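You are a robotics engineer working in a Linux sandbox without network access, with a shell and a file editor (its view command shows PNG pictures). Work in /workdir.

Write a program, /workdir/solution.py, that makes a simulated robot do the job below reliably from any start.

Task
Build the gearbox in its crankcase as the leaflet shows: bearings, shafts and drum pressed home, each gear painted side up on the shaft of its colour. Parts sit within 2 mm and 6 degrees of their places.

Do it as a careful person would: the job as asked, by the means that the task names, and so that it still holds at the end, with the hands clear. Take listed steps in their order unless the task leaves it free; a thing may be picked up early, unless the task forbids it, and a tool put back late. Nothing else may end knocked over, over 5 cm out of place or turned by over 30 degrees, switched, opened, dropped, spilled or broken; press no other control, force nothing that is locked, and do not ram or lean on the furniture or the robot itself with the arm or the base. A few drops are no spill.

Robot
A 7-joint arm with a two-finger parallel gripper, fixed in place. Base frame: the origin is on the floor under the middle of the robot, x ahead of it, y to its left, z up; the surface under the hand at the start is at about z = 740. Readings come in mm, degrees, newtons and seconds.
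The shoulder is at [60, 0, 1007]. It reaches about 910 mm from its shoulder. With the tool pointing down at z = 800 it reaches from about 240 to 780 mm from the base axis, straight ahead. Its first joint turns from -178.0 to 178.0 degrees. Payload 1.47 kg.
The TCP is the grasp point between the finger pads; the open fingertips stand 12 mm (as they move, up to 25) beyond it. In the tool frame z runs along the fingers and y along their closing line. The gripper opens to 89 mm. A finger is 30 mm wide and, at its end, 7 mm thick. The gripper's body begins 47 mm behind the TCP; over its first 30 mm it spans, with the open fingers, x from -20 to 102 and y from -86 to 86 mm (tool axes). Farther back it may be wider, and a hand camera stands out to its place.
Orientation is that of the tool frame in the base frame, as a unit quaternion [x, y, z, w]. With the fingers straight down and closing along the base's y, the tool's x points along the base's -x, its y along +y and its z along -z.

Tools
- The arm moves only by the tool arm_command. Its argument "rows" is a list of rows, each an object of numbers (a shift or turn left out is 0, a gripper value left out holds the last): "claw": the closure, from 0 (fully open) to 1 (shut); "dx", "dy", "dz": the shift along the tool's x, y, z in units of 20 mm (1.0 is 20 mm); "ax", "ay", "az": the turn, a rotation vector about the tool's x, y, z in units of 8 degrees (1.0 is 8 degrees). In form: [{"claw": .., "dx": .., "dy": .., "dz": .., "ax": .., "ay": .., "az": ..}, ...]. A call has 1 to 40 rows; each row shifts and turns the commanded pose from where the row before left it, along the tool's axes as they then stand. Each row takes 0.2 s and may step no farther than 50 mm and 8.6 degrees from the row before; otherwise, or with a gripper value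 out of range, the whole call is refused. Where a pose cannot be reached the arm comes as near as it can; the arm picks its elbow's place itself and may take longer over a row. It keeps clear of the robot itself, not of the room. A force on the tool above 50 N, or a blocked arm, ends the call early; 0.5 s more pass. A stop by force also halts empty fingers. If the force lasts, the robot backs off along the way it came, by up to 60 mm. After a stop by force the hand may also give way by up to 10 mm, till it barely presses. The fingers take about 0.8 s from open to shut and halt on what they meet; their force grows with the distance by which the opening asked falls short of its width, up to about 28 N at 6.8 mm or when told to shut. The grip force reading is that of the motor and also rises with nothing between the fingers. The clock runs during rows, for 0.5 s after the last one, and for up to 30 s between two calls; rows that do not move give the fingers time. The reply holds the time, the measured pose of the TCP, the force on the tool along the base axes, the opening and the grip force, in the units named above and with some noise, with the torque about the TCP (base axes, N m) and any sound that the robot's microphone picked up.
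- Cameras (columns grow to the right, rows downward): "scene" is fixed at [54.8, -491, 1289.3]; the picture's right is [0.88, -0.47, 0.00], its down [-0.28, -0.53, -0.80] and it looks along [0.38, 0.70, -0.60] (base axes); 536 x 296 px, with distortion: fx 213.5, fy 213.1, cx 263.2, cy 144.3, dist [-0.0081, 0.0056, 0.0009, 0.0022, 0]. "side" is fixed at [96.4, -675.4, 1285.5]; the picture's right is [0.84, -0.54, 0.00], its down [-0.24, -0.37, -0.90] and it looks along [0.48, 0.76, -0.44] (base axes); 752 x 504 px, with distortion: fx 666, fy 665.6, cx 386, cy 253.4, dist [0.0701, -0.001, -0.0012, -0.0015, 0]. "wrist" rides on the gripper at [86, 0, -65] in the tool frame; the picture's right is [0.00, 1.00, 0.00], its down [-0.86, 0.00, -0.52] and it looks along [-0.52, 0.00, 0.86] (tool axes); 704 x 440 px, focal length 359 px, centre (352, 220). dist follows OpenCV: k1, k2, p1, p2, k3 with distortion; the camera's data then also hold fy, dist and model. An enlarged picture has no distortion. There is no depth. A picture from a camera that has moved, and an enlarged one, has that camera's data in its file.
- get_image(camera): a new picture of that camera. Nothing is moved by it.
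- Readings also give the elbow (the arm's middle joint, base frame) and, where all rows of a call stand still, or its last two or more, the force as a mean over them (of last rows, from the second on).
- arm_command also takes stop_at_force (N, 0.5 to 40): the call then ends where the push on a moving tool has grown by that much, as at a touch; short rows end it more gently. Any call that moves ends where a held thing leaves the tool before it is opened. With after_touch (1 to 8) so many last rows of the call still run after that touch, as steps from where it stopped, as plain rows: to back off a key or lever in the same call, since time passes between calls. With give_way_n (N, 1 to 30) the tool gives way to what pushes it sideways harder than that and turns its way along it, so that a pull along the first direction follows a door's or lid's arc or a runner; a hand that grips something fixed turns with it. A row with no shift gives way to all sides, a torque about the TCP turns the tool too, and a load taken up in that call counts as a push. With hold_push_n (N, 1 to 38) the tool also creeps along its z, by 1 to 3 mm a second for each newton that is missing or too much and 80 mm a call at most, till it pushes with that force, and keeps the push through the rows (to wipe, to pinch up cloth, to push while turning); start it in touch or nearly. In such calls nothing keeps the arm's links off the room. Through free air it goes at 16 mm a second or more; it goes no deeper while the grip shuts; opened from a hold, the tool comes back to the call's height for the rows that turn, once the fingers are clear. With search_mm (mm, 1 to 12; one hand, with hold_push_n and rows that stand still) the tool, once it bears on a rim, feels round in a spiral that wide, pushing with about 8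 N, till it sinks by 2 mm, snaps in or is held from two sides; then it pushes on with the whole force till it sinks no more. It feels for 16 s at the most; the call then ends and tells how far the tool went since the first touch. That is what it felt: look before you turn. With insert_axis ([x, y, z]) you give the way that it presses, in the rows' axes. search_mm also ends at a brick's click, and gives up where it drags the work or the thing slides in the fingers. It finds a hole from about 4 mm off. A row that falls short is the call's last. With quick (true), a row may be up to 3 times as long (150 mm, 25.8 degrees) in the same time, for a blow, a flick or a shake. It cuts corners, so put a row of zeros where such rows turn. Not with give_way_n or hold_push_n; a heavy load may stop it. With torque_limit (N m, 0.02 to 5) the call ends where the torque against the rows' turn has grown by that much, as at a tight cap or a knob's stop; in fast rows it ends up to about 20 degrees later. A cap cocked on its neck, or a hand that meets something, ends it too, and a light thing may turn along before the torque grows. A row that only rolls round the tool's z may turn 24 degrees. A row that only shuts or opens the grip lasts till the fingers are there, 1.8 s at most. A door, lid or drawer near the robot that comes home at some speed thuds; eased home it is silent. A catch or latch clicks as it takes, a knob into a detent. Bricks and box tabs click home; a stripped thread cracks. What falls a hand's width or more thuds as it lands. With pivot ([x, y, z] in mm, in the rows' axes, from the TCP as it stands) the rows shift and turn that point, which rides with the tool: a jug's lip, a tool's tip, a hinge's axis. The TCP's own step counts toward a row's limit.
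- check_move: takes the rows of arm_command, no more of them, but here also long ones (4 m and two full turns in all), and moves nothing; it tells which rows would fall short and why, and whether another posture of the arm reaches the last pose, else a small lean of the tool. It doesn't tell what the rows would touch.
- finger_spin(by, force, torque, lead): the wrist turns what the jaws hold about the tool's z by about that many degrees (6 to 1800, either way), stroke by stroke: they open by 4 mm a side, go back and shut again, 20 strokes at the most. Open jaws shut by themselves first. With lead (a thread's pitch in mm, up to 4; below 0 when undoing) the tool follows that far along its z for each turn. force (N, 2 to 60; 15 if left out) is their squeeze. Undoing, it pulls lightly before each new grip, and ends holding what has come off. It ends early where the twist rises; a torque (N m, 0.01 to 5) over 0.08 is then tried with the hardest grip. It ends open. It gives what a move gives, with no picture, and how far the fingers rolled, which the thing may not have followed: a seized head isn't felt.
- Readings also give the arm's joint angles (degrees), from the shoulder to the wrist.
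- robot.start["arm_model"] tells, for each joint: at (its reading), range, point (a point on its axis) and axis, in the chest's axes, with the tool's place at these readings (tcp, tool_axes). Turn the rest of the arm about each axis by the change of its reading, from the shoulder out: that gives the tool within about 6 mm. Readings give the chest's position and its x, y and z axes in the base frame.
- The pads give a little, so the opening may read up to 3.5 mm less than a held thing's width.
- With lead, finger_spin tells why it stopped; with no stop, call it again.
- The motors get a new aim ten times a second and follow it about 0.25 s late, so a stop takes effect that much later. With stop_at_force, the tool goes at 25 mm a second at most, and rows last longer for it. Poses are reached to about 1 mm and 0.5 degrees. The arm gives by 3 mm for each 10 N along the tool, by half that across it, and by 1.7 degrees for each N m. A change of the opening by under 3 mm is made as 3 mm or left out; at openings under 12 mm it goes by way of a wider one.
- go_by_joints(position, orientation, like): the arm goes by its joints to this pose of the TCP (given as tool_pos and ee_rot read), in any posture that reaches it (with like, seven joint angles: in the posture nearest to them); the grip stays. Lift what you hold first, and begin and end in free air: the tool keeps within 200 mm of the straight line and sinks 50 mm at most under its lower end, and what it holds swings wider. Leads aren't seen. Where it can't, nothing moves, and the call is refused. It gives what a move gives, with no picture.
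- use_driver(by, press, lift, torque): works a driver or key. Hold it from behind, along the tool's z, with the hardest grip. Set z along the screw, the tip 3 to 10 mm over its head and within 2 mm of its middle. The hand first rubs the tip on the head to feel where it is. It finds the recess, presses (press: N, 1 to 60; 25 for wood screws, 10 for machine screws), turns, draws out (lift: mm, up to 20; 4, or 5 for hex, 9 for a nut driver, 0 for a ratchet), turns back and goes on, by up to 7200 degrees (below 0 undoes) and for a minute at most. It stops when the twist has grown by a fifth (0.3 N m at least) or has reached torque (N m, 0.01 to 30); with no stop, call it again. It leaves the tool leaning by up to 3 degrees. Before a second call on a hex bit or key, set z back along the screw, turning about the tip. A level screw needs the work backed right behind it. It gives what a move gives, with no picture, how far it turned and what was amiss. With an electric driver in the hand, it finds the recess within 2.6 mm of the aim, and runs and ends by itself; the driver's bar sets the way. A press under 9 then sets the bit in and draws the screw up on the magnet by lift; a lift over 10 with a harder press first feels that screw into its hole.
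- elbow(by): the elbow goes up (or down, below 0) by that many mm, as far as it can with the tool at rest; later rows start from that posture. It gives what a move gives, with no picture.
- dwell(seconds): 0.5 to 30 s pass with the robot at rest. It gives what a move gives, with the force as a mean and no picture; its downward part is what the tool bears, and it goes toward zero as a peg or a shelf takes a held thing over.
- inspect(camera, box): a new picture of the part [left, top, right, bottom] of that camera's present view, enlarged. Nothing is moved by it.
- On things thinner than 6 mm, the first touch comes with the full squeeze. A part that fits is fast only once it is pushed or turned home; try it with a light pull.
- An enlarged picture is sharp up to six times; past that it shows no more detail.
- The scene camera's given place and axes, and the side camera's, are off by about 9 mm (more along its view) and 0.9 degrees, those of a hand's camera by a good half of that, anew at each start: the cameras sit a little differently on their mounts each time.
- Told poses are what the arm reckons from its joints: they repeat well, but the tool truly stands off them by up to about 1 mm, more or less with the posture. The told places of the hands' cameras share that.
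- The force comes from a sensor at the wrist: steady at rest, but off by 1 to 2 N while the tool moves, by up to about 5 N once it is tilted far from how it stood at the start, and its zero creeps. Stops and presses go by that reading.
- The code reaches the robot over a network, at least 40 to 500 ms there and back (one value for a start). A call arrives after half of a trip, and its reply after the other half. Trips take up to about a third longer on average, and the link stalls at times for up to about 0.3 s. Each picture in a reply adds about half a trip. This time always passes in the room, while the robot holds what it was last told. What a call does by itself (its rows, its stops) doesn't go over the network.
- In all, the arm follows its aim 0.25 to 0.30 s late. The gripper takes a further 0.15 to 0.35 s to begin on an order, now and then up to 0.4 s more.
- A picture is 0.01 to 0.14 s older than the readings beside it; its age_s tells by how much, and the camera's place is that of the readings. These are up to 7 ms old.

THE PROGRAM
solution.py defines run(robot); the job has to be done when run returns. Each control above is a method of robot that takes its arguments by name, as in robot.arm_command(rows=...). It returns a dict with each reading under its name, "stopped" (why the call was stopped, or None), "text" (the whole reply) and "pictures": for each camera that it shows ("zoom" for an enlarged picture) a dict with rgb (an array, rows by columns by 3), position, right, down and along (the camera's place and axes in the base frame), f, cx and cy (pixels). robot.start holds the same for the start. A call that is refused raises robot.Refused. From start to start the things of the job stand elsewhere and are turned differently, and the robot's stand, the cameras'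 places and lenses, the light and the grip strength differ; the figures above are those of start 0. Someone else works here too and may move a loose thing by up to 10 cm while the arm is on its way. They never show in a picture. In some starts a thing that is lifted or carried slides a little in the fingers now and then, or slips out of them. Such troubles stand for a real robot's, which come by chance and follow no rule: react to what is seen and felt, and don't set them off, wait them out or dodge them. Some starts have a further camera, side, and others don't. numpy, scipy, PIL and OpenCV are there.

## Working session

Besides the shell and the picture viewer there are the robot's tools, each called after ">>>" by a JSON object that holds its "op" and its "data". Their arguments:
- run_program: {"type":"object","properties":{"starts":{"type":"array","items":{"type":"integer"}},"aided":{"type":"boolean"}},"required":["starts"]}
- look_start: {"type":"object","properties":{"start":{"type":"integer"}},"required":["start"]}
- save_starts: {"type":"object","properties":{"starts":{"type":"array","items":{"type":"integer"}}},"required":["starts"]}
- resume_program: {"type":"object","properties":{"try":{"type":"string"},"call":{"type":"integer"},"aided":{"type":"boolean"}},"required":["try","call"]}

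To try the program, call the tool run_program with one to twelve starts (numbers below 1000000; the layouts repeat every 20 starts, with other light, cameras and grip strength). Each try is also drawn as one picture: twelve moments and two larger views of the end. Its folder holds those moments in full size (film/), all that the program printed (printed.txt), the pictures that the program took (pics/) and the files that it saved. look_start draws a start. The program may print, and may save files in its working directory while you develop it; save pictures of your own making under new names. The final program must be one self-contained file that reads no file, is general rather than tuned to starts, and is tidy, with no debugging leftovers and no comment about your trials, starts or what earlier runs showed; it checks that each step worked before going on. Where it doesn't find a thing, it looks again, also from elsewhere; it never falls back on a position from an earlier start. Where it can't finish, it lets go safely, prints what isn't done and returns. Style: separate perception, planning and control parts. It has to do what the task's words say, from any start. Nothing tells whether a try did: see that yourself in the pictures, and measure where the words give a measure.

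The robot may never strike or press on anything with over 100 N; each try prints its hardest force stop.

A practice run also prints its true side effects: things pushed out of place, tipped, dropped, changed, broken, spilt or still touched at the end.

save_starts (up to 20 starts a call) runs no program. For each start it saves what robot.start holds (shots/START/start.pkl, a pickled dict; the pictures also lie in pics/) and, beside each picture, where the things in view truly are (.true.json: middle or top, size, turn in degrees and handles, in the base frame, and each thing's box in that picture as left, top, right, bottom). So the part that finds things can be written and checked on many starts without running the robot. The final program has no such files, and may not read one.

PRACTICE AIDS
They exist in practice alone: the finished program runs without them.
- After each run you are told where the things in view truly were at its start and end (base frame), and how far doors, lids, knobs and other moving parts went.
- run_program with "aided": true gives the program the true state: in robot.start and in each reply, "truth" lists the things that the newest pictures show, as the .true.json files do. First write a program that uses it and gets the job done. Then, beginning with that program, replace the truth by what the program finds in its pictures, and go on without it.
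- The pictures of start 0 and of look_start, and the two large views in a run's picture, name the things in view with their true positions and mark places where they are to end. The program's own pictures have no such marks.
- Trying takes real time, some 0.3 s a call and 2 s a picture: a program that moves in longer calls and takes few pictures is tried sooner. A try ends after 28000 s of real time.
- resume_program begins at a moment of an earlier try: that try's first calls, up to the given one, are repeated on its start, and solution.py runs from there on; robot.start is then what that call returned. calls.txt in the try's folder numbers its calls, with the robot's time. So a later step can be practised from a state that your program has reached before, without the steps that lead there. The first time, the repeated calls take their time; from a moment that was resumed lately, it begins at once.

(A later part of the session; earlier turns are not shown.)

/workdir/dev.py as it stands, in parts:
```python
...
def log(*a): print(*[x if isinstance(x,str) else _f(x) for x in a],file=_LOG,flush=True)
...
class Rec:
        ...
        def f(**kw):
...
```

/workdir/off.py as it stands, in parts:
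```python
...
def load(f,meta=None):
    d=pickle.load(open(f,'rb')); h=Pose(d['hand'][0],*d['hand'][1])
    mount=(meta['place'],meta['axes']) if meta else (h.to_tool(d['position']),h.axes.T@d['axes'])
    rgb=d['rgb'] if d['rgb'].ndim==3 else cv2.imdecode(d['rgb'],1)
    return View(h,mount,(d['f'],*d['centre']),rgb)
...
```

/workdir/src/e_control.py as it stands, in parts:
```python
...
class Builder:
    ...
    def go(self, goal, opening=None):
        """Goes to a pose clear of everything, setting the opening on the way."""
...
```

>>> {"op": "run_program", "data": {"starts": [123,124,125,126,128,129]}}

```text
start 123: the program ran to its end; ended at 1069 s after 485 calls; force stops 0; side effects: none; picture: runs/017_start123/film.png
truly, at the start (base frame, mm): biggest yellow-ringed gear middle [816.0, 198.0, 746.0], turned -86.0 degrees; big yellow-ringed gear middle [562.0, 241.0, 746.0], turned -124.0 degrees; small yellow-ringed gear middle [707.0, 258.0, 746.0], turned -70.0 degrees; smallest yellow-ringed gear middle [567.0, 424.0, 746.0], turned -100.0 degrees; small blue-ringed gear middle [645.0, -181.0, 746.0], turned -97.0 degrees; medium blue-ringed gear middle [496.0, 323.0, 746.0], turned -86.0 degrees; big blue-ringed gear middle [670.0, -129.0, 746.0], turned -88.0 degrees; red-ringed gear middle [667.0, -316.0, 746.0], turned -108.0 degrees; gearbox bearing middle [590.0, -121.0, 745.0], turned -65.0 degrees; gearbox bearing middle [527.0, -70.0, 745.0], turned -119.0 degrees; mainshaft middle [740.0, -140.0, 793.0], turned -90.0 degrees; countershaft middle [740.0, -190.0, 787.0], turned -90.0 degrees; kick-start spindle middle [740.0, -240.0, 778.0], turned -90.0 degrees; shift drum middle [740.0, -295.0, 782.0], turned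 -90.0 degrees
truly, at the end (base frame, mm): biggest yellow-ringed gear middle [635.0, 37.0, 803.0], turned -2.0 degrees; big yellow-ringed gear middle [635.0, 37.0, 815.0], turned 100.0 degrees; small yellow-ringed gear middle [635.0, 37.0, 827.0], turned -74.0 degrees; smallest yellow-ringed gear middle [635.0, 38.0, 839.0], turned -101.0 degrees; small blue-ringed gear middle [635.0, 75.0, 815.0], turned -118.0 degrees; medium blue-ringed gear middle [635.0, 75.0, 827.0], turned -86.0 degrees; big blue-ringed gear middle [635.0, 75.0, 839.0], turned -150.0 degrees; red-ringed gear middle [635.0, -5.0, 803.0], turned -84.0 degrees; gearbox bearing middle [635.0, 37.0, 790.0], turned -105.0 degrees; gearbox bearing middle [635.0, 75.0, 790.0], turned -111.0 degrees; mainshaft middle [635.0, 75.0, 834.0], turned -90.0 degrees; countershaft middle [635.0, 37.0, 828.0], turned -144.0 degrees; kick-start spindle middle [635.0, -6.0, 819.0], turned -114.0 degrees; shift drum middle [643.0, 121.0, 823.0], turned -80.0 degrees
Trying again: the bearing is no longer where it was seen.
Trying again: a move ended early: the held thing left the tool.
Trying again: a move ended early: the held thing left the tool.
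Trying again: a move ended early: the held thing left the tool.
Trying again: a move ended early: the held thing left the tool.
Trying again: a move ended early: the held thing left the tool.
The gearbox is built.

start 124: the program ran to its end; ended at 2551 s after 1001 calls; force stops 0; side effects: none; picture: runs/017_start124/film.png
truly, at the start (base frame, mm): biggest yellow-ringed gear middle [702.0, 347.0, 746.0], turned -76.0 degrees; big yellow-ringed gear middle [498.0, 120.0, 746.0], turned -108.0 degrees; small yellow-ringed gear middle [618.0, 224.0, 746.0], turned -105.0 degrees; smallest yellow-ringed gear middle [567.0, 437.0, 746.0], turned -91.0 degrees; small blue-ringed gear middle [626.0, -158.0, 746.0], turned -81.0 degrees; medium blue-ringed gear middle [540.0, 197.0, 746.0], turned -81.0 degrees; big blue-ringed gear middle [532.0, -68.0, 746.0], turned -113.0 degrees; red-ringed gear middle [661.0, -318.0, 746.0], turned -109.0 degrees; gearbox bearing middle [682.0, -106.0, 745.0], turned -118.0 degrees; gearbox bearing middle [584.0, -211.0, 745.0], turned -87.0 degrees; mainshaft middle [740.0, -140.0, 793.0], turned -90.0 degrees; countershaft middle [740.0, -190.0, 787.0], turned -90.0 degrees; kick-start spindle middle [740.0, -240.0, 778.0], turned -90.0 degrees; shift drum middle [740.0, -295.0, 782.0], turned -90.0 degrees
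truly, at the end (base frame, mm): biggest yellow-ringed gear middle [635.0, 38.0, 803.0], turned -52.0 degrees; big yellow-ringed gear middle [635.0, 38.0, 815.0], turned -138.0 degrees; small yellow-ringed gear middle [635.0, 38.0, 827.0], turned -105.0 degrees; smallest yellow-ringed gear middle [635.0, 38.0, 839.0], turned -91.0 degrees; small blue-ringed gear middle [635.0, 75.0, 815.0], turned -58.0 degrees; medium blue-ringed gear middle [635.0, 75.0, 827.0], turned -80.0 degrees; big blue-ringed gear middle [635.0, 75.0, 839.0], turned -101.0 degrees; red-ringed gear middle [635.0, -5.0, 803.0], turned -91.0 degrees; gearbox bearing middle [635.0, 38.0, 790.0], turned 45.0 degrees; gearbox bearing middle [635.0, 75.0, 790.0], turned -87.0 degrees; mainshaft middle [635.0, 75.0, 834.0], turned -89.0 degrees; countershaft middle [635.0, 38.0, 828.0], turned -140.0 degrees; kick-start spindle middle [635.0, -5.0, 819.0], turned 31.0 degrees; shift drum middle [593.0, -327.0, 757.0], turned -27.0 degrees
Trying again: a move ended early: the held thing left the tool.
Trying again: a move ended early: the held thing left the tool.
Trying again: a move ended early: the held thing left the tool.
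Trying again: a move ended early: the held thing left the tool.
Trying again: a move ended early: stopped in row 13: the held thing left the tool; the commanded pose is now the measured one.
Trying again: a move ended early: the held thing left the tool.
Trying again: a move fell short.
Trying again: the kick-start spindle is no longer where it was seen.
Trying again: the kick-start spindle is no longer where it was seen.
Trying again: a move ended early: stopped in row 5: the held thing left the tool; the commanded pose is now the measured one.
Trying again: the kick-start spindle is no longer where it was seen.
Trying again: a move fell short.
Trying again: a move fell short.
Trying again: a move fell short.
Trying again: a move fell short.
Trying again: a move fell short.
Trying again: a move fell short.
Trying again: a move fell short.
Trying again: a move fell short.
Trying again: a move fell short.
Trying again: a move fell short.
Trying again: a move fell short.
Trying again: a move fell short.
Trying again: a move fell short.
Trying again: a move fell short.
Trying again: a move fell short.
Trying again: a move fell short.
Trying again: a move fell short.
Trying again: a move fell short.
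Trying again: a move fell short.
Trying again: a move fell short.
Trying again: a move fell short.
Trying again: a move fell short.
Trying again: a move ended early: the held thing left the tool.
Trying again: the shift drum is no longer where it was seen.
Trying again: the shift drum is no longer where it was seen.
Trying again: the shift drum is no longer where it was seen.
Trying again: the shift drum is no longer where it was seen.
Trying again: the shift drum is no longer where it was seen.
Trying again: a move fell short.
Trying again: a move fell short.
Trying again: a move fell short.
Trying again: a move fell short.
Trying again: a move fell short.
Stopped: the shift drum could not be fitted. Not fitted: shift drum.

start 125: the program ran to its end; ended at 1100 s after 495 calls; force stops 0; side effects: none; picture: runs/017_start125/film.png
truly, at the start (base frame, mm): biggest yellow-ringed gear middle [682.0, 309.0, 746.0], turned -108.0 degrees; big yellow-ringed gear middle [513.0, 129.0, 746.0], turned -99.0 degrees; small yellow-ringed gear middle [740.0, 204.0, 746.0], turned -78.0 degrees; smallest yellow-ringed gear middle [659.0, 389.0, 746.0], turned -121.0 degrees; small blue-ringed gear middle [787.0, -91.0, 746.0], turned -54.0 degrees; medium blue-ringed gear middle [520.0, 298.0, 746.0], turned -115.0 degrees; big blue-ringed gear middle [672.0, -108.0, 746.0], turned -102.0 degrees; red-ringed gear middle [558.0, -269.0, 746.0], turned -99.0 degrees; gearbox bearing middle [463.0, -49.0, 745.0], turned -90.0 degrees; gearbox bearing middle [515.0, -93.0, 745.0], turned -77.0 degrees; mainshaft middle [740.0, -140.0, 793.0], turned -90.0 degrees; countershaft middle [740.0, -190.0, 787.0], turned -90.0 degrees; kick-start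 spindle middle [740.0, -240.0, 778.0], turned -90.0 degrees; shift drum middle [740.0, -295.0, 782.0], turned -90.0 degrees
truly, at the end (base frame, mm): biggest yellow-ringed gear middle [635.0, 37.0, 803.0], turned -143.0 degrees; big yellow-ringed gear middle [635.0, 38.0, 815.0], turned -134.0 degrees; small yellow-ringed gear middle [635.0, 37.0, 827.0], turned -74.0 degrees; smallest yellow-ringed gear middle [635.0, 37.0, 839.0], turned -121.0 degrees; small blue-ringed gear middle [635.0, 75.0, 815.0], turned 16.0 degrees; medium blue-ringed gear middle [635.0, 75.0, 827.0], turned -113.0 degrees; big blue-ringed gear middle [635.0, 75.0, 839.0], turned -127.0 degrees; red-ringed gear middle [635.0, -5.0, 803.0], turned -99.0 degrees; gearbox bearing middle [635.0, 37.0, 790.0], turned -90.0 degrees; gearbox bearing middle [635.0, 75.0, 790.0], turned -75.0 degrees; mainshaft middle [635.0, 75.0, 834.0], turned -36.0 degrees; countershaft middle [635.0, 37.0, 828.0], turned -37.0 degrees; kick-start spindle middle [635.0, -6.0, 819.0], turned -66.0 degrees; shift drum middle [643.0, 121.0, 823.0], turned -133.0 degrees
Trying again: a move ended early: the held thing left the tool.
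Trying again: a move ended early: the held thing left the tool.
Trying again: a move ended early: the held thing left the tool.
Trying again: a move ended early: the held thing left the tool.
Trying again: a move ended early: the held thing left the tool.
Trying again: a move fell short.
The gearbox is built.

start 126: the program ran to its end; ended at 1324 s after 581 calls; force stops 0; side effects: none; picture: runs/017_start126/film.png
truly, at the start (base frame, mm): biggest yellow-ringed gear middle [679.0, 343.0, 746.0], turned -74.0 degrees; big yellow-ringed gear middle [547.0, 187.0, 746.0], turned -115.0 degrees; small yellow-ringed gear middle [675.0, 259.0, 746.0], turned -122.0 degrees; smallest yellow-ringed gear middle [557.0, 422.0, 746.0], turned -104.0 degrees; small blue-ringed gear middle [606.0, -209.0, 746.0], turned -95.0 degrees; medium blue-ringed gear middle [536.0, 336.0, 746.0], turned -74.0 degrees; big blue-ringed gear middle [659.0, -149.0, 746.0], turned -78.0 degrees; red-ringed gear middle [499.0, -286.0, 746.0], turned -64.0 degrees; gearbox bearing middle [584.0, -121.0, 745.0], turned -130.0 degrees; gearbox bearing middle [496.0, -120.0, 745.0], turned -56.0 degrees; mainshaft middle [740.0, -140.0, 793.0], turned -90.0 degrees; countershaft middle [740.0, -190.0, 787.0], turned -90.0 degrees; kick-start spindle middle [740.0, -240.0, 778.0], turned -90.0 degrees; shift drum middle [740.0, -295.0, 782.0], turned -90.0 degrees
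truly, at the end (base frame, mm): biggest yellow-ringed gear middle [635.0, 37.0, 803.0], turned -75.0 degrees; big yellow-ringed gear middle [635.0, 37.0, 815.0], turned -121.0 degrees; small yellow-ringed gear middle [635.0, 37.0, 827.0], turned -126.0 degrees; smallest yellow-ringed gear middle [635.0, 38.0, 839.0], turned -104.0 degrees; small blue-ringed gear middle [635.0, 75.0, 815.0], turned -113.0 degrees; medium blue-ringed gear middle [635.0, 75.0, 827.0], turned -74.0 degrees; big blue-ringed gear middle [635.0, 75.0, 839.0], turned -77.0 degrees; red-ringed gear middle [635.0, -5.0, 803.0], turned -65.0 degrees; gearbox bearing middle [635.0, 75.0, 790.0], turned -130.0 degrees; gearbox bearing middle [635.0, 37.0, 790.0], turned -55.0 degrees; mainshaft middle [635.0, 75.0, 834.0], turned -166.0 degrees; countershaft middle [635.0, 37.0, 828.0], turned -156.0 degrees; kick-start spindle middle [635.0, -6.0, 819.0], turned -162.0 degrees; shift drum middle [643.0, 121.0, 823.0], turned -125.0 degrees
Trying again: the bearing left the fingers.
Trying again: a move ended early: the held thing left the tool.
Trying again: a move ended early: stopped in row 3: the held thing left the tool; the commanded pose is now the measured one.
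Trying again: the mainshaft did not come up in the fingers.
Trying again: the countershaft did not come up in the fingers.
Trying again: a move ended early: the held thing left the tool.
Trying again: a move ended early: the held thing left the tool.
Trying again: a move ended early: the held thing left the tool.
Trying again: a move ended early: the held thing left the tool.
The gearbox is built.

start 128: the program ran to its end; ended at 960 s after 456 calls; force stops 0; side effects: none; picture: runs/017_start128/film.png
truly, at the start (base frame, mm): biggest yellow-ringed gear middle [688.0, 346.0, 746.0], turned -113.0 degrees; big yellow-ringed gear middle [502.0, 163.0, 746.0], turned -88.0 degrees; small yellow-ringed gear middle [625.0, 235.0, 746.0], turned -122.0 degrees; smallest yellow-ringed gear middle [600.0, 415.0, 746.0], turned -82.0 degrees; small blue-ringed gear middle [666.0, -210.0, 746.0], turned -66.0 degrees; medium blue-ringed gear middle [548.0, 229.0, 746.0], turned -61.0 degrees; big blue-ringed gear middle [677.0, -145.0, 746.0], turned -108.0 degrees; red-ringed gear middle [593.0, -268.0, 746.0], turned -96.0 degrees; gearbox bearing middle [614.0, -132.0, 745.0], turned -87.0 degrees; gearbox bearing middle [501.0, -120.0, 745.0], turned -118.0 degrees; mainshaft middle [740.0, -140.0, 793.0], turned -90.0 degrees; countershaft middle [740.0, -190.0, 787.0], turned -90.0 degrees; kick-start spindle middle [740.0, -240.0, 778.0], turned -90.0 degrees; shift drum middle [740.0, -295.0, 782.0], turned -90.0 degrees
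truly, at the end (base frame, mm): biggest yellow-ringed gear middle [635.0, 38.0, 803.0], turned -102.0 degrees; big yellow-ringed gear middle [635.0, 37.0, 815.0], turned -95.0 degrees; small yellow-ringed gear middle [635.0, 37.0, 827.0], turned -122.0 degrees; smallest yellow-ringed gear middle [635.0, 37.0, 839.0], turned -83.0 degrees; small blue-ringed gear middle [635.0, 74.0, 816.0], turned -93.0 degrees; medium blue-ringed gear middle [635.0, 75.0, 828.0], turned -61.0 degrees; big blue-ringed gear middle [636.0, 75.0, 840.0], turned -48.0 degrees; red-ringed gear middle [635.0, -6.0, 803.0], turned -97.0 degrees; gearbox bearing middle [635.0, 75.0, 790.0], turned -87.0 degrees; gearbox bearing middle [635.0, 37.0, 790.0], turned -114.0 degrees; mainshaft middle [635.0, 75.0, 836.0], turned -89.0 degrees; countershaft middle [635.0, 37.0, 828.0], turned -125.0 degrees; kick-start spindle middle [635.0, -6.0, 819.0], turned -116.0 degrees; shift drum middle [643.0, 121.0, 823.0], turned -130.0 degrees
Trying again: the bearing did not come up in the fingers.
Trying again: a move ended early: the held thing left the tool.
Trying again: the countershaft is no longer where it was seen.
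Trying again: a move ended early: the held thing left the tool.
Trying again: a move ended early: the held thing left the tool.
Trying again: a move ended early: the held thing left the tool.
Trying again: a move ended early: the held thing left the tool.
Trying again: a move ended early: the held thing left the tool.
The gearbox is built.

start 129: the program ran to its end; ended at 822 s after 393 calls; force stops 0; side effects: none; picture: runs/017_start129/film.png
truly, at the start (base frame, mm): biggest yellow-ringed gear middle [812.0, 293.0, 746.0], turned -91.0 degrees; big yellow-ringed gear middle [579.0, 211.0, 746.0], turned -69.0 degrees; small yellow-ringed gear middle [757.0, 110.0, 746.0], turned -62.0 degrees; smallest yellow-ringed gear middle [651.0, 298.0, 746.0], turned -98.0 degrees; small blue-ringed gear middle [585.0, -119.0, 746.0], turned -104.0 degrees; medium blue-ringed gear middle [704.0, 209.0, 746.0], turned -51.0 degrees; big blue-ringed gear middle [673.0, -143.0, 746.0], turned -97.0 degrees; red-ringed gear middle [532.0, -244.0, 746.0], turned -91.0 degrees; gearbox bearing middle [522.0, -118.0, 745.0], turned -73.0 degrees; gearbox bearing middle [604.0, -181.0, 745.0], turned -107.0 degrees; mainshaft middle [740.0, -140.0, 793.0], turned -90.0 degrees; countershaft middle [740.0, -190.0, 787.0], turned -90.0 degrees; kick-start spindle middle [740.0, -240.0, 778.0], turned -90.0 degrees; shift drum middle [740.0, -295.0, 782.0], turned -90.0 degrees
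truly, at the end (base frame, mm): biggest yellow-ringed gear middle [635.0, 37.0, 803.0], turned -43.0 degrees; big yellow-ringed gear middle [635.0, 37.0, 815.0], turned -70.0 degrees; small yellow-ringed gear middle [635.0, 37.0, 827.0], turned -1.0 degrees; smallest yellow-ringed gear middle [635.0, 37.0, 839.0], turned -98.0 degrees; small blue-ringed gear middle [635.0, 75.0, 815.0], turned -104.0 degrees; medium blue-ringed gear middle [635.0, 75.0, 827.0], turned -46.0 degrees; big blue-ringed gear middle [635.0, 75.0, 839.0], turned -46.0 degrees; red-ringed gear middle [635.0, -6.0, 803.0], turned -96.0 degrees; gearbox bearing middle [635.0, 37.0, 790.0], turned -75.0 degrees; gearbox bearing middle [635.0, 75.0, 790.0], turned -106.0 degrees; mainshaft middle [635.0, 75.0, 834.0], turned -90.0 degrees; countershaft middle [635.0, 37.0, 828.0], turned -138.0 degrees; kick-start spindle middle [635.0, -6.0, 819.0], turned -162.0 degrees; shift drum middle [643.0, 121.0, 823.0], turned -133.0 degrees
Trying again: a move ended early: the held thing left the tool.
Trying again: a move ended early: the held thing left the tool.
Trying again: the red gear with 20 teeth did not come up in the fingers.
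Trying again: a move ended early: the held thing left the tool.
The gearbox is built.
```

```bash
cd /workdir && ./sum.sh runs/017_* | sed 's/!held thing left tool //g; s/ d([^)]*)//g; s/ p-\?0\.0//g; s/TAKE_STOCK/TS/g' | cut -c1-600
```

```text
== runs/017_start123
   bearing>blue !bearing is no longer where it was seen INJ HUNT X[537,-85,752] 0.92 ax[0.27,-0.46,0.85] RESCUE p32.2 PARK snap@17.8
   yellow32>yellow INJ HUNT X[557,221,745] 0.87 ax[0.12,0.01,-0.99] RESCUE p-180.0 PARK p-147.0 p-57.0
   blue18>blue INJ HUNT
   blue26>blue INJ HUNT X[679,-124,743] 0.88 ax[0.07,0.06,1.0] RESCUE PARK
   shift drum>drum p-10.0 INJ HUNT X[654,62,803] 0.46 ax[-0.1,-0.07,0.99] TS X[753,-33,756] 0.73 ax[1.0,0.04,-0.01] RESCUE p-90.6 PARK p-57.0 snap@20.9
   steps 14 searches 3
== runs/017_start124
   bearing>blue INJ HUNT X[660,14,789] 0.95 RESCUE PARK snap@20.4
   mainshaft>blue INJ HUNT X[712,-84,789] 0.67 TS X[711,-84,787] 0.66 snap@14.0
   countershaft>yellow p-2.0 INJ HUNT X[722,-9.6,749] 0.71 ax[0.91,0.41,0.01] RESCUE p89.6 PARK p32.3 snap@21.6
   yellow24>yellow INJ HUNT X[582,354,745] 0.88
   blue18>blue thud@0.0 !stopped in row 13: held thing left tool; commanded HUNT X[655,-101,746] 0.90 ax[-0.02,-0.05,1.0]
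   kick-start spindle>red p-4.0 INJ HUNT X[746,-86,749] 0.82 ax[-0.75,0.66,-0.06] RESCUE p-93.4 PARK p-61.2 !a move fell short HUNT X[570,-226,748] 0.87 ax[0.46,0.89,-0.05] RESCUE p93.1 PARK p33.7 !kick-start spindle is no longer where it was seen HUNT X[539,-285,747] 0.88 ax[-0.51,-0.86,-0.04] RESCUE p92.5 PARK p33.7 !kick-start spindle is no longer where it was seen HUNT X[524,-312,747] 0.88 ax[-0.55,-0.83,-0.07] RESCUE p-93.8 PARK p-61.2 !stopped in row 5: held thing left tool; commanded  HUNT X[548,-237,748] 0.86 ax[0.43,0.9,-0.08] RESCUE p-94.5 PARK p-61.2 !kick-start spindle is no longer
   red20>red !a move fell short !a move fell short search[-0.8,0.3,-2.0] search[-0.5,0.3,-0.4] search[-0.5,0.3,-0.6] search[-0.5,0.3,-0.6]
   shift drum>drum p-10.0 INJ HUNT X[647,-279,757] 0.75 ax[-0.86,-0.5,0.03] RESCUE p-88.3 PARK p-57.0 !shift drum is no longer where it was seen HUNT X[549,-388,756] 0.78 ax[-0.51,-0.86,0.01] RESCUE p-89.3 PARK p-57.0 !shift drum is no longer where it was seen HUNT X[547,-386,757] 0.76 ax[-0.57,-0.82,0.01] RESCUE p-89.4 PARK p-57.0 !shift drum is no longer where it was seen HUNT X[544,-384,757] 0.78 ax[-0.62,-0.79,0.0] RESCUE p-89.9 PARK p-57.0 !shift drum is no longer where it was seen HUNT X[544,-385,756] 0.78 ax[-0.61,-0.79,0.01] RESCUE p-89.4 PARK p-57.0 !shift drum is no longer where it w
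   steps 14 searches 4
== runs/017_start125
   bearing>yellow INJ HUNT X[635,37,791] 0.94 snap@13.5
   mainshaft>blue INJ HUNT X[681,59,796] 0.69 ax[-0.04,1.0,-0.03] RESCUE p91.7 PARK p31.9 search[-0.4,-5.0,-1.5] snap@22.3
   countershaft>yellow p-2.0 INJ HUNT X[753,-55,749] 0.75 ax[1.0,-0.02,-0.02] RESCUE p-91.1 PARK p-59.8 snap@18.8
   yellow37>yellow INJ HUNT NOTHOME X[634,38,850] 0.86 ax[-0.1,0.13,0.99] RESCUE p-9.6 PARK search[-0.2,-0.4,-42.3]
   blue26>blue search[-0.5,-0.6,-11.3]
   kick-start spindle>red p-4.0 INJ HUNT X[682,-60,746] 0.73 ax[-0.27,-0.96,-0.02] RESCUE p-91.2 PARK p-61.2 search[-1.1,2.0,-1.7] snap@33.0
   shift drum>drum p-10.0 !a move fell short snap@17.9
   steps 14 searches 11
== runs/017_start126
   bearing>blue INJ !bearing left  HUNT X[634,74,790] 0.92 snap@19.4
   mainshaft>blue INJ HUNT X[734,16,747] 0.78 ax[-0.01,1.0,-0.04] RESCUE p-92.4 PARK !stopped in row 3: held thing left tool; commanded  HUNT X[736,30,748] 0.80 ax[-0.0,1.0,-0.06] RESCUE !mainshaft did not come up in  HUNT X[735,37,746] 0.80 ax[0.0,1.0,-0.06] RESCUE p-93.7 PARK p-59.4 snap@14.1
   countershaft>yellow !countershaft did not come up in  HUNT X[739,-190,789] 0.67 TS X[644,69,804] 0.45 ax[0.13,-0.05,0.99] TS X[645,67,799] 0.45 ax[0.16,-0.14,0.98] TS X[645,83,810] 0.42 ax[0.28,0.1,0.95] p-2.0 snap@13.1
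   yellow37>yellow
   yellow24>yellow INJ HUNT X[594,282,746] 0.87 ax[0.01,0.05,1.0]
   blue18>blue INJ HUNT
   blue22>blue
   kick-start spindle>red p-4.0 INJ HUNT X[638,5.9,822] 0.58 ax[0.11,0.37,0.92] TS X[578,23,791] 0.55 ax[0.0,1.0,-0.02] TS X[578,23,791] 0.54 ax[0.0,1.0,0.01] TS X[639,6.5,823] 0.63 ax[0.11,0.4,0.91] RESCUE p-23.4 PARK snap@20.2
   shift drum>drum p-10.0 INJ snap@27.3
   steps 14 searches 1
== runs/017_start128
   bearing>yellow !bearing did not come up in  HUNT X[497,-119,744] 0.96 snap@34.7
   mainshaft>blue snap@17.0
   countershaft>yellow p-2.0 INJ HUNT X[637,49,831] 0.65 ax[0.07,0.34,0.94] TS X[637,49,832] 0.62 ax[0.09,0.32,0.94] RESCUE pop@0.2 p20.1 PARK !countershaft is no longer where it was seen HUNT X[510,-11,747] 0.79 ax[0.31,0.95,-0.02] RESCUE p-91.1 PARK p-59.8 snap@19.7
   yellow37>yellow p2.0 INJ HUNT
   yellow24>yellow INJ HUNT
   blue18>blue INJ HUNT
   kick-start spindle>red p-4.0 INJ HUNT X[706,-168,773] 0.78 snap@22.8
   shift drum>drum p-10.0 INJ HUNT X[730,-291,792] 0.74 p-8.0 snap@16.2
   steps 14 searches 1
== runs/017_start129
   mainshaft>blue INJ HUNT X[711,-86,790] 0.70 snap@21.4
   yellow24>yellow
   kick-start spindle>red p-4.0 INJ HUNT X[684,-147,748] 0.90 ax[0.15,-0.99,-0.06] RESCUE p-93.3 PARK p-61.2 snap@21.2
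   red20>red !red  did not come up in  HUNT X[559,-199,744] 0.94 ax[0.03,0.08,1.0] INJ HUNT X[596,-100,746] 0.94 ax[-0.11,-0.0,0.99]
   steps 14 searches 2
```

```bash
cd /workdir && cat > f.sh <<'E'
#!/bin/bash
# f.sh rundir pattern before [after] [nth]
n=$(grep -n "$2" $1/log.txt | sed -n "${5:-1}p" | cut -d: -f1); sed -n "$((n-$3)),$((n+${4:-0}))p" $1/log.txt | grep -v "^    view\| ins$\| get$\|^< measure_mark\|^< find_stray" | sed 's/mean force.*heard/heard/; s/mean force.*//; s/; the commanded pos.*//; s/the force on the tool changed.*/TOUCH/; s/-0\.0\b/0/g; s/\.0\b//g; s/stopped in row/r/; s/ arm / /' | cut -c1-${W:-150}; echo
E
chmod +x f.sh; ./f.sh runs/017_start128 "pop" 9 6; ./f.sh runs/017_start124 "fell short" 14 3;  ./f.sh runs/017_start125 "fell short" 4 5
```

```text
  #157 331  n16 P[614.5,78.3,902.4][345.2,-8,0.3] F [-0.1,0,0.1] w 88.40  
< examine S(countershaft [637.7,49.7,832.2] 0.62 ax[0.09,0.32,0.94])
< locate S(countershaft [637.9,49.6,831.2] 0.65 ax[0.07,0.34,0.94])
> rescue  S(countershaft [637.9,49.6,831.2] 0.65 ax[0.07,0.34,0.94])
  #159 348  n40 P[637.6,46,884.4][80.5,-0.2,1.2] F [-0.1,0.1,0.2] w 27.30  heard: pop
  #160 348  n1 P[637.6,46,884.4][80.5,-0.2,1.2] F [0,0.3,0.3] w 27.30  
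> grip  S(countershaft [637.9,49.6,831.2] 0.65 ax[0.07,0.34,0.94]) G(P[637.3,45.1,839.1][80.6,0,1] o27 c4.8) 28 6
  #161 350  n5 P[637.5,45.7,866.9][80.5,0.3,0.9] F [0.3,0,0.3] w 27.30  
  #162 352 stop_a=6 n7 P[637.9,45.3,838.5][80.5,0.2,1] F [-0.2,0,0.6] w 27.30 
  #163 354  n4 P[637,45.4,839.4][80.5,0.3,1.2] F [-3.1,-0.2,0.7] w 16.70  
  #164 356 stop_a=15 n7 P[637.5,45.4,866.3][80.5,0.2,1] F [0.5,-0.1,-1.4] w 16.70 

  #402 1046  n4 P[558.2,-255.1,770][242.3,0.8,-0.2] F [0.1,-0.3,0.6] w 18.00  
  #403 1050  n12 P[556.4,-259.9,774.8][242.2,33.1,0] F [0.4,-0.2,0.2] w 18.00 
> grip  S(kick-start spindle [554.5,-262.9,748.6] 1.00 ax[0.47,0.88,-0.07]) G(P[556.1,-259.7,770.9][242.1,33,0] o18 c0) 4 4
  #404 1052  n5 P[556.2,-260,774.8][242.2,33,0.1] F [0.3,-0.3,0.2] w 18.00  
  #405 1053 stop_a=6 n1 P[556.6,-260.5,770.6][242.2,33,0.1] F [0.2,-0.4,-0.2] w 18.00 
  #406 1055  n4 P[556.5,-260.4,770.6][242.2,33,0.1] F [0.2,-0.7,0.3] w 11.60  
  #407 1057 stop_a=15 n7 P[556.3,-260,797.5][242.2,33,0.1] F [-0.2,-0.4,-1.1] w 11.60 
< grip None H([38.98,0,3.86] p-61.2 q0)
  #408 1061  n20 P[546.2,-278,819.7][241.9,-43.6,-0.1] F [-0.4,-0.7,0] w 11.60  out of reach, approached as far as the arm can: row 13 (row 13: joint 
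  #409 1062  n3 P[546.2,-277.9,819.3][241.9,-43.4,-0.1] F [-0.3,-0.7,-0.1] w 11.60  
  #410 1064  n7 P[546.2,-277.9,819.3][241.9,-43.4,-0.1] F [-0.5,-0.6,-0.2] w 11.60  out of reach, approached as far as the arm can: row 1 (row 1: join
  #411 1071 stop_a=3 n30 P[544.5,-277.6,794.7][243.6,-43,0.2] F [0,-1,0.2] w 11.60 
  #412 1073  n4 P[544.4,-277.6,794.6][243.6,-43,0.2] F [-0.1,-0.4,1.1] w 22.00  
  #413 1076  n7 P[552.8,-258.5,874.4][243.6,-43,0.2] F [-0.4,-0.2,0.6] w 22.00  
< park RAISED Setback('a move fell short')
> recover 
  #414 1077  n4 P[552.7,-258.5,874.3][243.6,-43,0.2] F [-0.4,-0.1,0.8] w 22.00  
  #415 1080 stop_a=25 n7 P[552.5,-259,901.4][243.6,-43,0.2] F [0.2,-0.5,0.6] w 22.00 

< grip None H([3.34,0,17.13] p-10 q0)
> fit_shaft  shift drum>drum 90.01
> hover_over  shift drum>drum 90.01 16
  #472 1065  n29 P[710.9,-279,990.9][132.2,-9.9,0.1] F [0.1,-0.2,-2.6] w 13.90  out of reach, approached as far as the arm can: row 5 (row 5: joint 1 
< hover_over RAISED Setback('a move fell short')
< fit_shaft RAISED Setback('a move fell short')
> recover 
  #473 1067  n4 P[710.9,-279.5,990.9][132.2,-10,0.2] F [0.1,-0.4,-2.6] w 13.90  
  #474 1069 stop_a=25 n7 P[707.6,-276.5,1012.8][132.2,-10.7,0.1] F [0.1,-0.2,-2.5] w 13.90 
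> fit_shaft  shift drum>drum 90.01
```

```bash
cd /workdir && grep -h "out of reach" runs/017_start12[45]/log.txt | sed 's/.*out of reach, approached as far as the arm can: //; s/mean force.*//; s/rows\? [0-9, ]*//g' | sort | uniq -c | sort -rn | head -8 | cut -c1-250; grep -l "out of reach" runs/01[1-7]*/log.txt; grep -B3 -A3 "pop" runs/017_start128/log.txt | head -0; python3 - <<'E'
import pickle
d=pickle.load(open('/workdir/shots/0/start.pkl','rb'))
import json
m=d['arm_model']
print(type(m)); print(json.dumps(m)[:1500] if not isinstance(m,str) else m[:1500]); print([k for k in d])
E
```

```text
     20 (: joint 1 at its end (1 is at the shoulder); short by 4.0 mm and 0.0 degrees)
      8 (: joint 1 at its end (1 is at the shoulder); short by 4.0 mm and 7.0 degrees)
      7 (: joint 1 at its end (1 is at the shoulder); short by 3.0 mm and 7.0 degrees)
      5 (: joint 1 at its end (1 is at the shoulder); short by 2.0 mm and 6.0 degrees)
      4 (: joint 1, 7 at its end (1 is at the shoulder); short by 3.0 mm and 4.0 degrees)
      4 (: joint 1 at its end (1 is at the shoulder); short by 3.0 mm and 0.0 degrees)
      3 (: joint 1, 7 at its end (1 is at the shoulder); short by 2.0 mm and 4.0 degrees)
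      3 (: joint 1 at its end (1 is at the shoulder); short by 7.0 mm and 0.0 degrees)
runs/017_start124/log.txt
runs/017_start125/log.txt
runs/017_start126/log.txt
runs/017_start128/log.txt
<class 'dict'>
{"at": [92.0, -31.12, -54.19, 117.89, -24.97, 82.29, -134.24], "range": [[-175.0, 175.0], [-116.0, 118.0], [-175.0, 175.0], [-3.0, 181.0], [-175.0, 175.0], [-95.0, 178.0], [-175.0, 175.0]], "point": [[60.0, 0.0, 0.0], [60.0, 0.0, 0.0], [65.3, -151.4, 250.8], [106.9, -123.6, 266.7], [374.1, 103.0, 290.7], [374.1, 103.0, 290.7], [427.2, 157.5, 193.8]], "axis": [[0.0, 0.0, 1.0], [-0.9994, -0.0349, 0.0], [0.018, -0.5166, 0.856], [-0.6089, 0.6734, 0.4192], [0.6925, 0.7091, -0.1332], [-0.7153, 0.6988, 0.001], [0.0, 0.0014, -1.0]], "slides": [false, false, false, false, false, false, false], "tcp": [427.2, 157.8, 44.0], "tool_axes": [[-1.0, 0.0015, 0.0], [0.0015, 1.0, 0.0014], [0.0, 0.0014, -1.0]]}
['stopped', 'text', 'time_s', 'tool_pos', 'ee_rot', 'ft_force', 'moment', 'grip_width', 'grasp_force', 'joint angles', 'elbow', 'chest position', 'chest axes', 'pictures', 'arm_model']
```

```bash
cd /workdir && ls runs/017_start125 | grep -v pkl; sed -n 100,102p runs/017_start125/calls.txt | cut -c1-300; grep -n "out of reach" runs/017_start12[5689]/log.txt | sed 's/F \[.*can://' | cut -c1-200 | head -12
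```

```text
calls.txt
film
film.png
log.txt
pics
printed.txt
solution.py
100 201.7 s get_image
101 205.6 s arm_command
102 205.7 s get_image
runs/017_start125/log.txt:866:  #462 1051 arm  n19 P[733.1,-284.4,895.2][130.6,-10.0,0.2]  row 13 (row 13: joint 1 at its end (1 is at the shoulder); short by 9.0 mm and 1.0 degrees)
runs/017_start125/log.txt:868:  #464 1053 arm  n5 P[734.8,-285.6,888.4][131.2,-10.2,-0.2]  row 1 (row 1: joint 1 at its end (1 is at the shoulder); short by 10.0 mm and 1.0 degrees)
runs/017_start125/log.txt:883:  #472 1065 arm  n29 P[710.9,-279.0,990.9][132.2,-9.9,0.1]  row 5 (row 5: joint 1 at its end (1 is at the shoulder); short by 13.0 mm and 0.0 degrees)
runs/017_start126/log.txt:1065:  #545 1270 arm  n19 P[732.8,-280.2,893.6][124.8,-9.6,0.0]  row 13 (row 13: joint 1 at its end (1 is at the shoulder); short by 14.0 mm and 2.0 degrees)
runs/017_start126/log.txt:1067:  #547 1272 arm  n5 P[733.8,-282.5,889.3][125.0,-9.8,-0.1]  row 1 (row 1: joint 1 at its end (1 is at the shoulder); short by 14.0 mm and 1.0 degrees)
runs/017_start128/log.txt:787:  #390 842 arm  n19 P[732.7,-283.9,893.5][130.9,-9.7,-0.1]  row 13 (row 13: joint 1 at its end (1 is at the shoulder); short by 9.0 mm and 1.0 degrees)
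runs/017_start128/log.txt:789:  #392 844 arm  n5 P[733.8,-285.8,889.6][131.3,-9.8,-0.1]  row 1 (row 1: joint 1 at its end (1 is at the shoulder); short by 12.0 mm and 1.0 degrees)
runs/017_start128/log.txt:819:  #408 877 arm  n12 P[676.8,-307.7,893.8][30.0,7.8,0.0]  row 7 (row 7: joint 1 at its end (1 is at the shoulder); short by 7.0 mm and 8.0 degrees)
runs/017_start128/log.txt:821:  #410 879 arm  n6 P[676.9,-307.6,893.9][30.5,8.2,-0.3]  row 1 (row 1: joint 1 at its end (1 is at the shoulder); short by 7.0 mm and 7.0 degrees)
runs/017_start128/log.txt:826:  #414 883 arm  n3 P[676.9,-307.0,900.4][31.6,8.3,-0.3]  row 1 (row 1: joint 1 at its end (1 is at the shoulder); short by 6.0 mm and 5.0 degrees)
runs/017_start128/log.txt:827:  #415 889 arm  n32 P[725.7,-284.8,900.5][155.3,-8.2,0.2]  row 28 (row 28: joint 1 at its end (1 is at the shoulder); short by 5.0 mm and 0.0 degrees)
runs/017_start128/log.txt:829:  #417 891 arm  n6 P[725.7,-284.8,900.6][156.8,-8.3,0.0]  row 1 (row 1: joint 1 at its end (1 is at the shoulder); short by 3.0 mm and 3.0 degrees)
```

```bash
cd /workdir
cat > solution.py <<'E'
def run(robot):
    s=robot.start; print(s['joint angles'],s['elbow'],s['tool_pos'])
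    for by in (100,300):
        r=robot.elbow(by=by); print(r['joint angles'],r['elbow'],r['tool_pos'],r['time_s'],r['text'][-100:])
    r=robot.go_by_joints(position=[480,0,1020],orientation=[0.7071,-0.7071,0,0],like=[0,0,0,110,0,70,90]); print(r['joint angles'],r['elbow'],r['tool_pos'],r['time_s'])
E
sed -n 455,462p runs/017_start125/calls.txt
```

```text
455 1024.4 s arm_command
456 1026.4 s arm_command
457 1028.4 s arm_command
458 1033.5 s arm_command
459 1033.5 s inspect
460 1035.2 s arm_command
461 1040.1 s arm_command
462 1041.9 s arm_command
```

>>> {"op": "resume_program", "data": {"try": "runs/017_start125", "call": 165}}

```text
start 125: the program ran to its end; ended at 375 s after 3 calls; force stops 0; side effects: none; picture: runs/018_start125/film.png
truly, at the start (base frame, mm): biggest yellow-ringed gear middle [682.0, 309.0, 746.0], turned -108.0 degrees; big yellow-ringed gear middle [513.0, 129.0, 746.0], turned -99.0 degrees; small yellow-ringed gear middle [740.0, 204.0, 746.0], turned -78.0 degrees; smallest yellow-ringed gear middle [659.0, 389.0, 746.0], turned -121.0 degrees; small blue-ringed gear middle [787.0, -91.0, 746.0], turned -54.0 degrees; medium blue-ringed gear middle [520.0, 298.0, 746.0], turned -115.0 degrees; big blue-ringed gear middle [672.0, -108.0, 746.0], turned -102.0 degrees; red-ringed gear middle [558.0, -269.0, 746.0], turned -99.0 degrees; gearbox bearing middle [463.0, -49.0, 745.0], turned -90.0 degrees; gearbox bearing middle [515.0, -93.0, 745.0], turned -77.0 degrees; mainshaft middle [740.0, -140.0, 793.0], turned -90.0 degrees; countershaft middle [740.0, -190.0, 787.0], turned -90.0 degrees; kick-start spindle middle [740.0, -240.0, 778.0], turned -90.0 degrees; shift drum middle [740.0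, -295.0, 782.0], turned -90.0 degrees
truly, at the end (base frame, mm): biggest yellow-ringed gear middle [682.0, 309.0, 746.0], turned -108.0 degrees; big yellow-ringed gear middle [513.0, 129.0, 746.0], turned -99.0 degrees; small yellow-ringed gear middle [740.0, 204.0, 746.0], turned -78.0 degrees; smallest yellow-ringed gear middle [659.0, 389.0, 746.0], turned -121.0 degrees; small blue-ringed gear middle [787.0, -91.0, 746.0], turned -54.0 degrees; medium blue-ringed gear middle [520.0, 298.0, 746.0], turned -115.0 degrees; big blue-ringed gear middle [672.0, -108.0, 746.0], turned -102.0 degrees; red-ringed gear middle [558.0, -269.0, 746.0], turned -99.0 degrees; gearbox bearing middle [635.0, 37.0, 790.0], turned -90.0 degrees; gearbox bearing middle [635.0, 75.0, 790.0], turned -75.0 degrees; mainshaft middle [635.0, 75.0, 834.0], turned -36.0 degrees; countershaft middle [753.0, -56.0, 749.0], turned -91.0 degrees; kick-start spindle middle [740.0, -240.0, 778.0], turned -90.0 degrees; shift drum middle [740.0, -295.0, 782.0], turned -90.0 degrees
[-14.9, 24.5, 15.8, 99.4, -8.5, 49.3, 4.4] [226.1, -28.9, 1253.1] [663.8, -12.4, 897.0]
[-14.9, 24.5, 15.8, 99.4, -8.5, 49.3, 4.4] [226.1, -28.9, 1253.1] [663.8, -12.4, 897.0] 371.3 
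chest position: [-0.1, 0.0, 1006.8]
chest axes: [[1.0, 0.0, 0.0], [0.0, 1.0, 0.0], [0.0, 0.0, 1.0]]
[-14.9, 24.5, 15.8, 99.4, -8.5, 49.3, 4.4] [226.1, -28.9, 1253.1] [663.8, -12.4, 897.0] 372.2 
chest position: [-0.1, 0.0, 1006.8]
chest axes: [[1.0, 0.0, 0.0], [0.0, 1.0, 0.0], [0.0, 0.0, 1.0]]
[-1.6, -11.3, 1.4, 120.3, 0.4, 70.9, 89.5] [54.0, 0.9, 1304.9] [479.8, -0.1, 1019.5] 374.8
```

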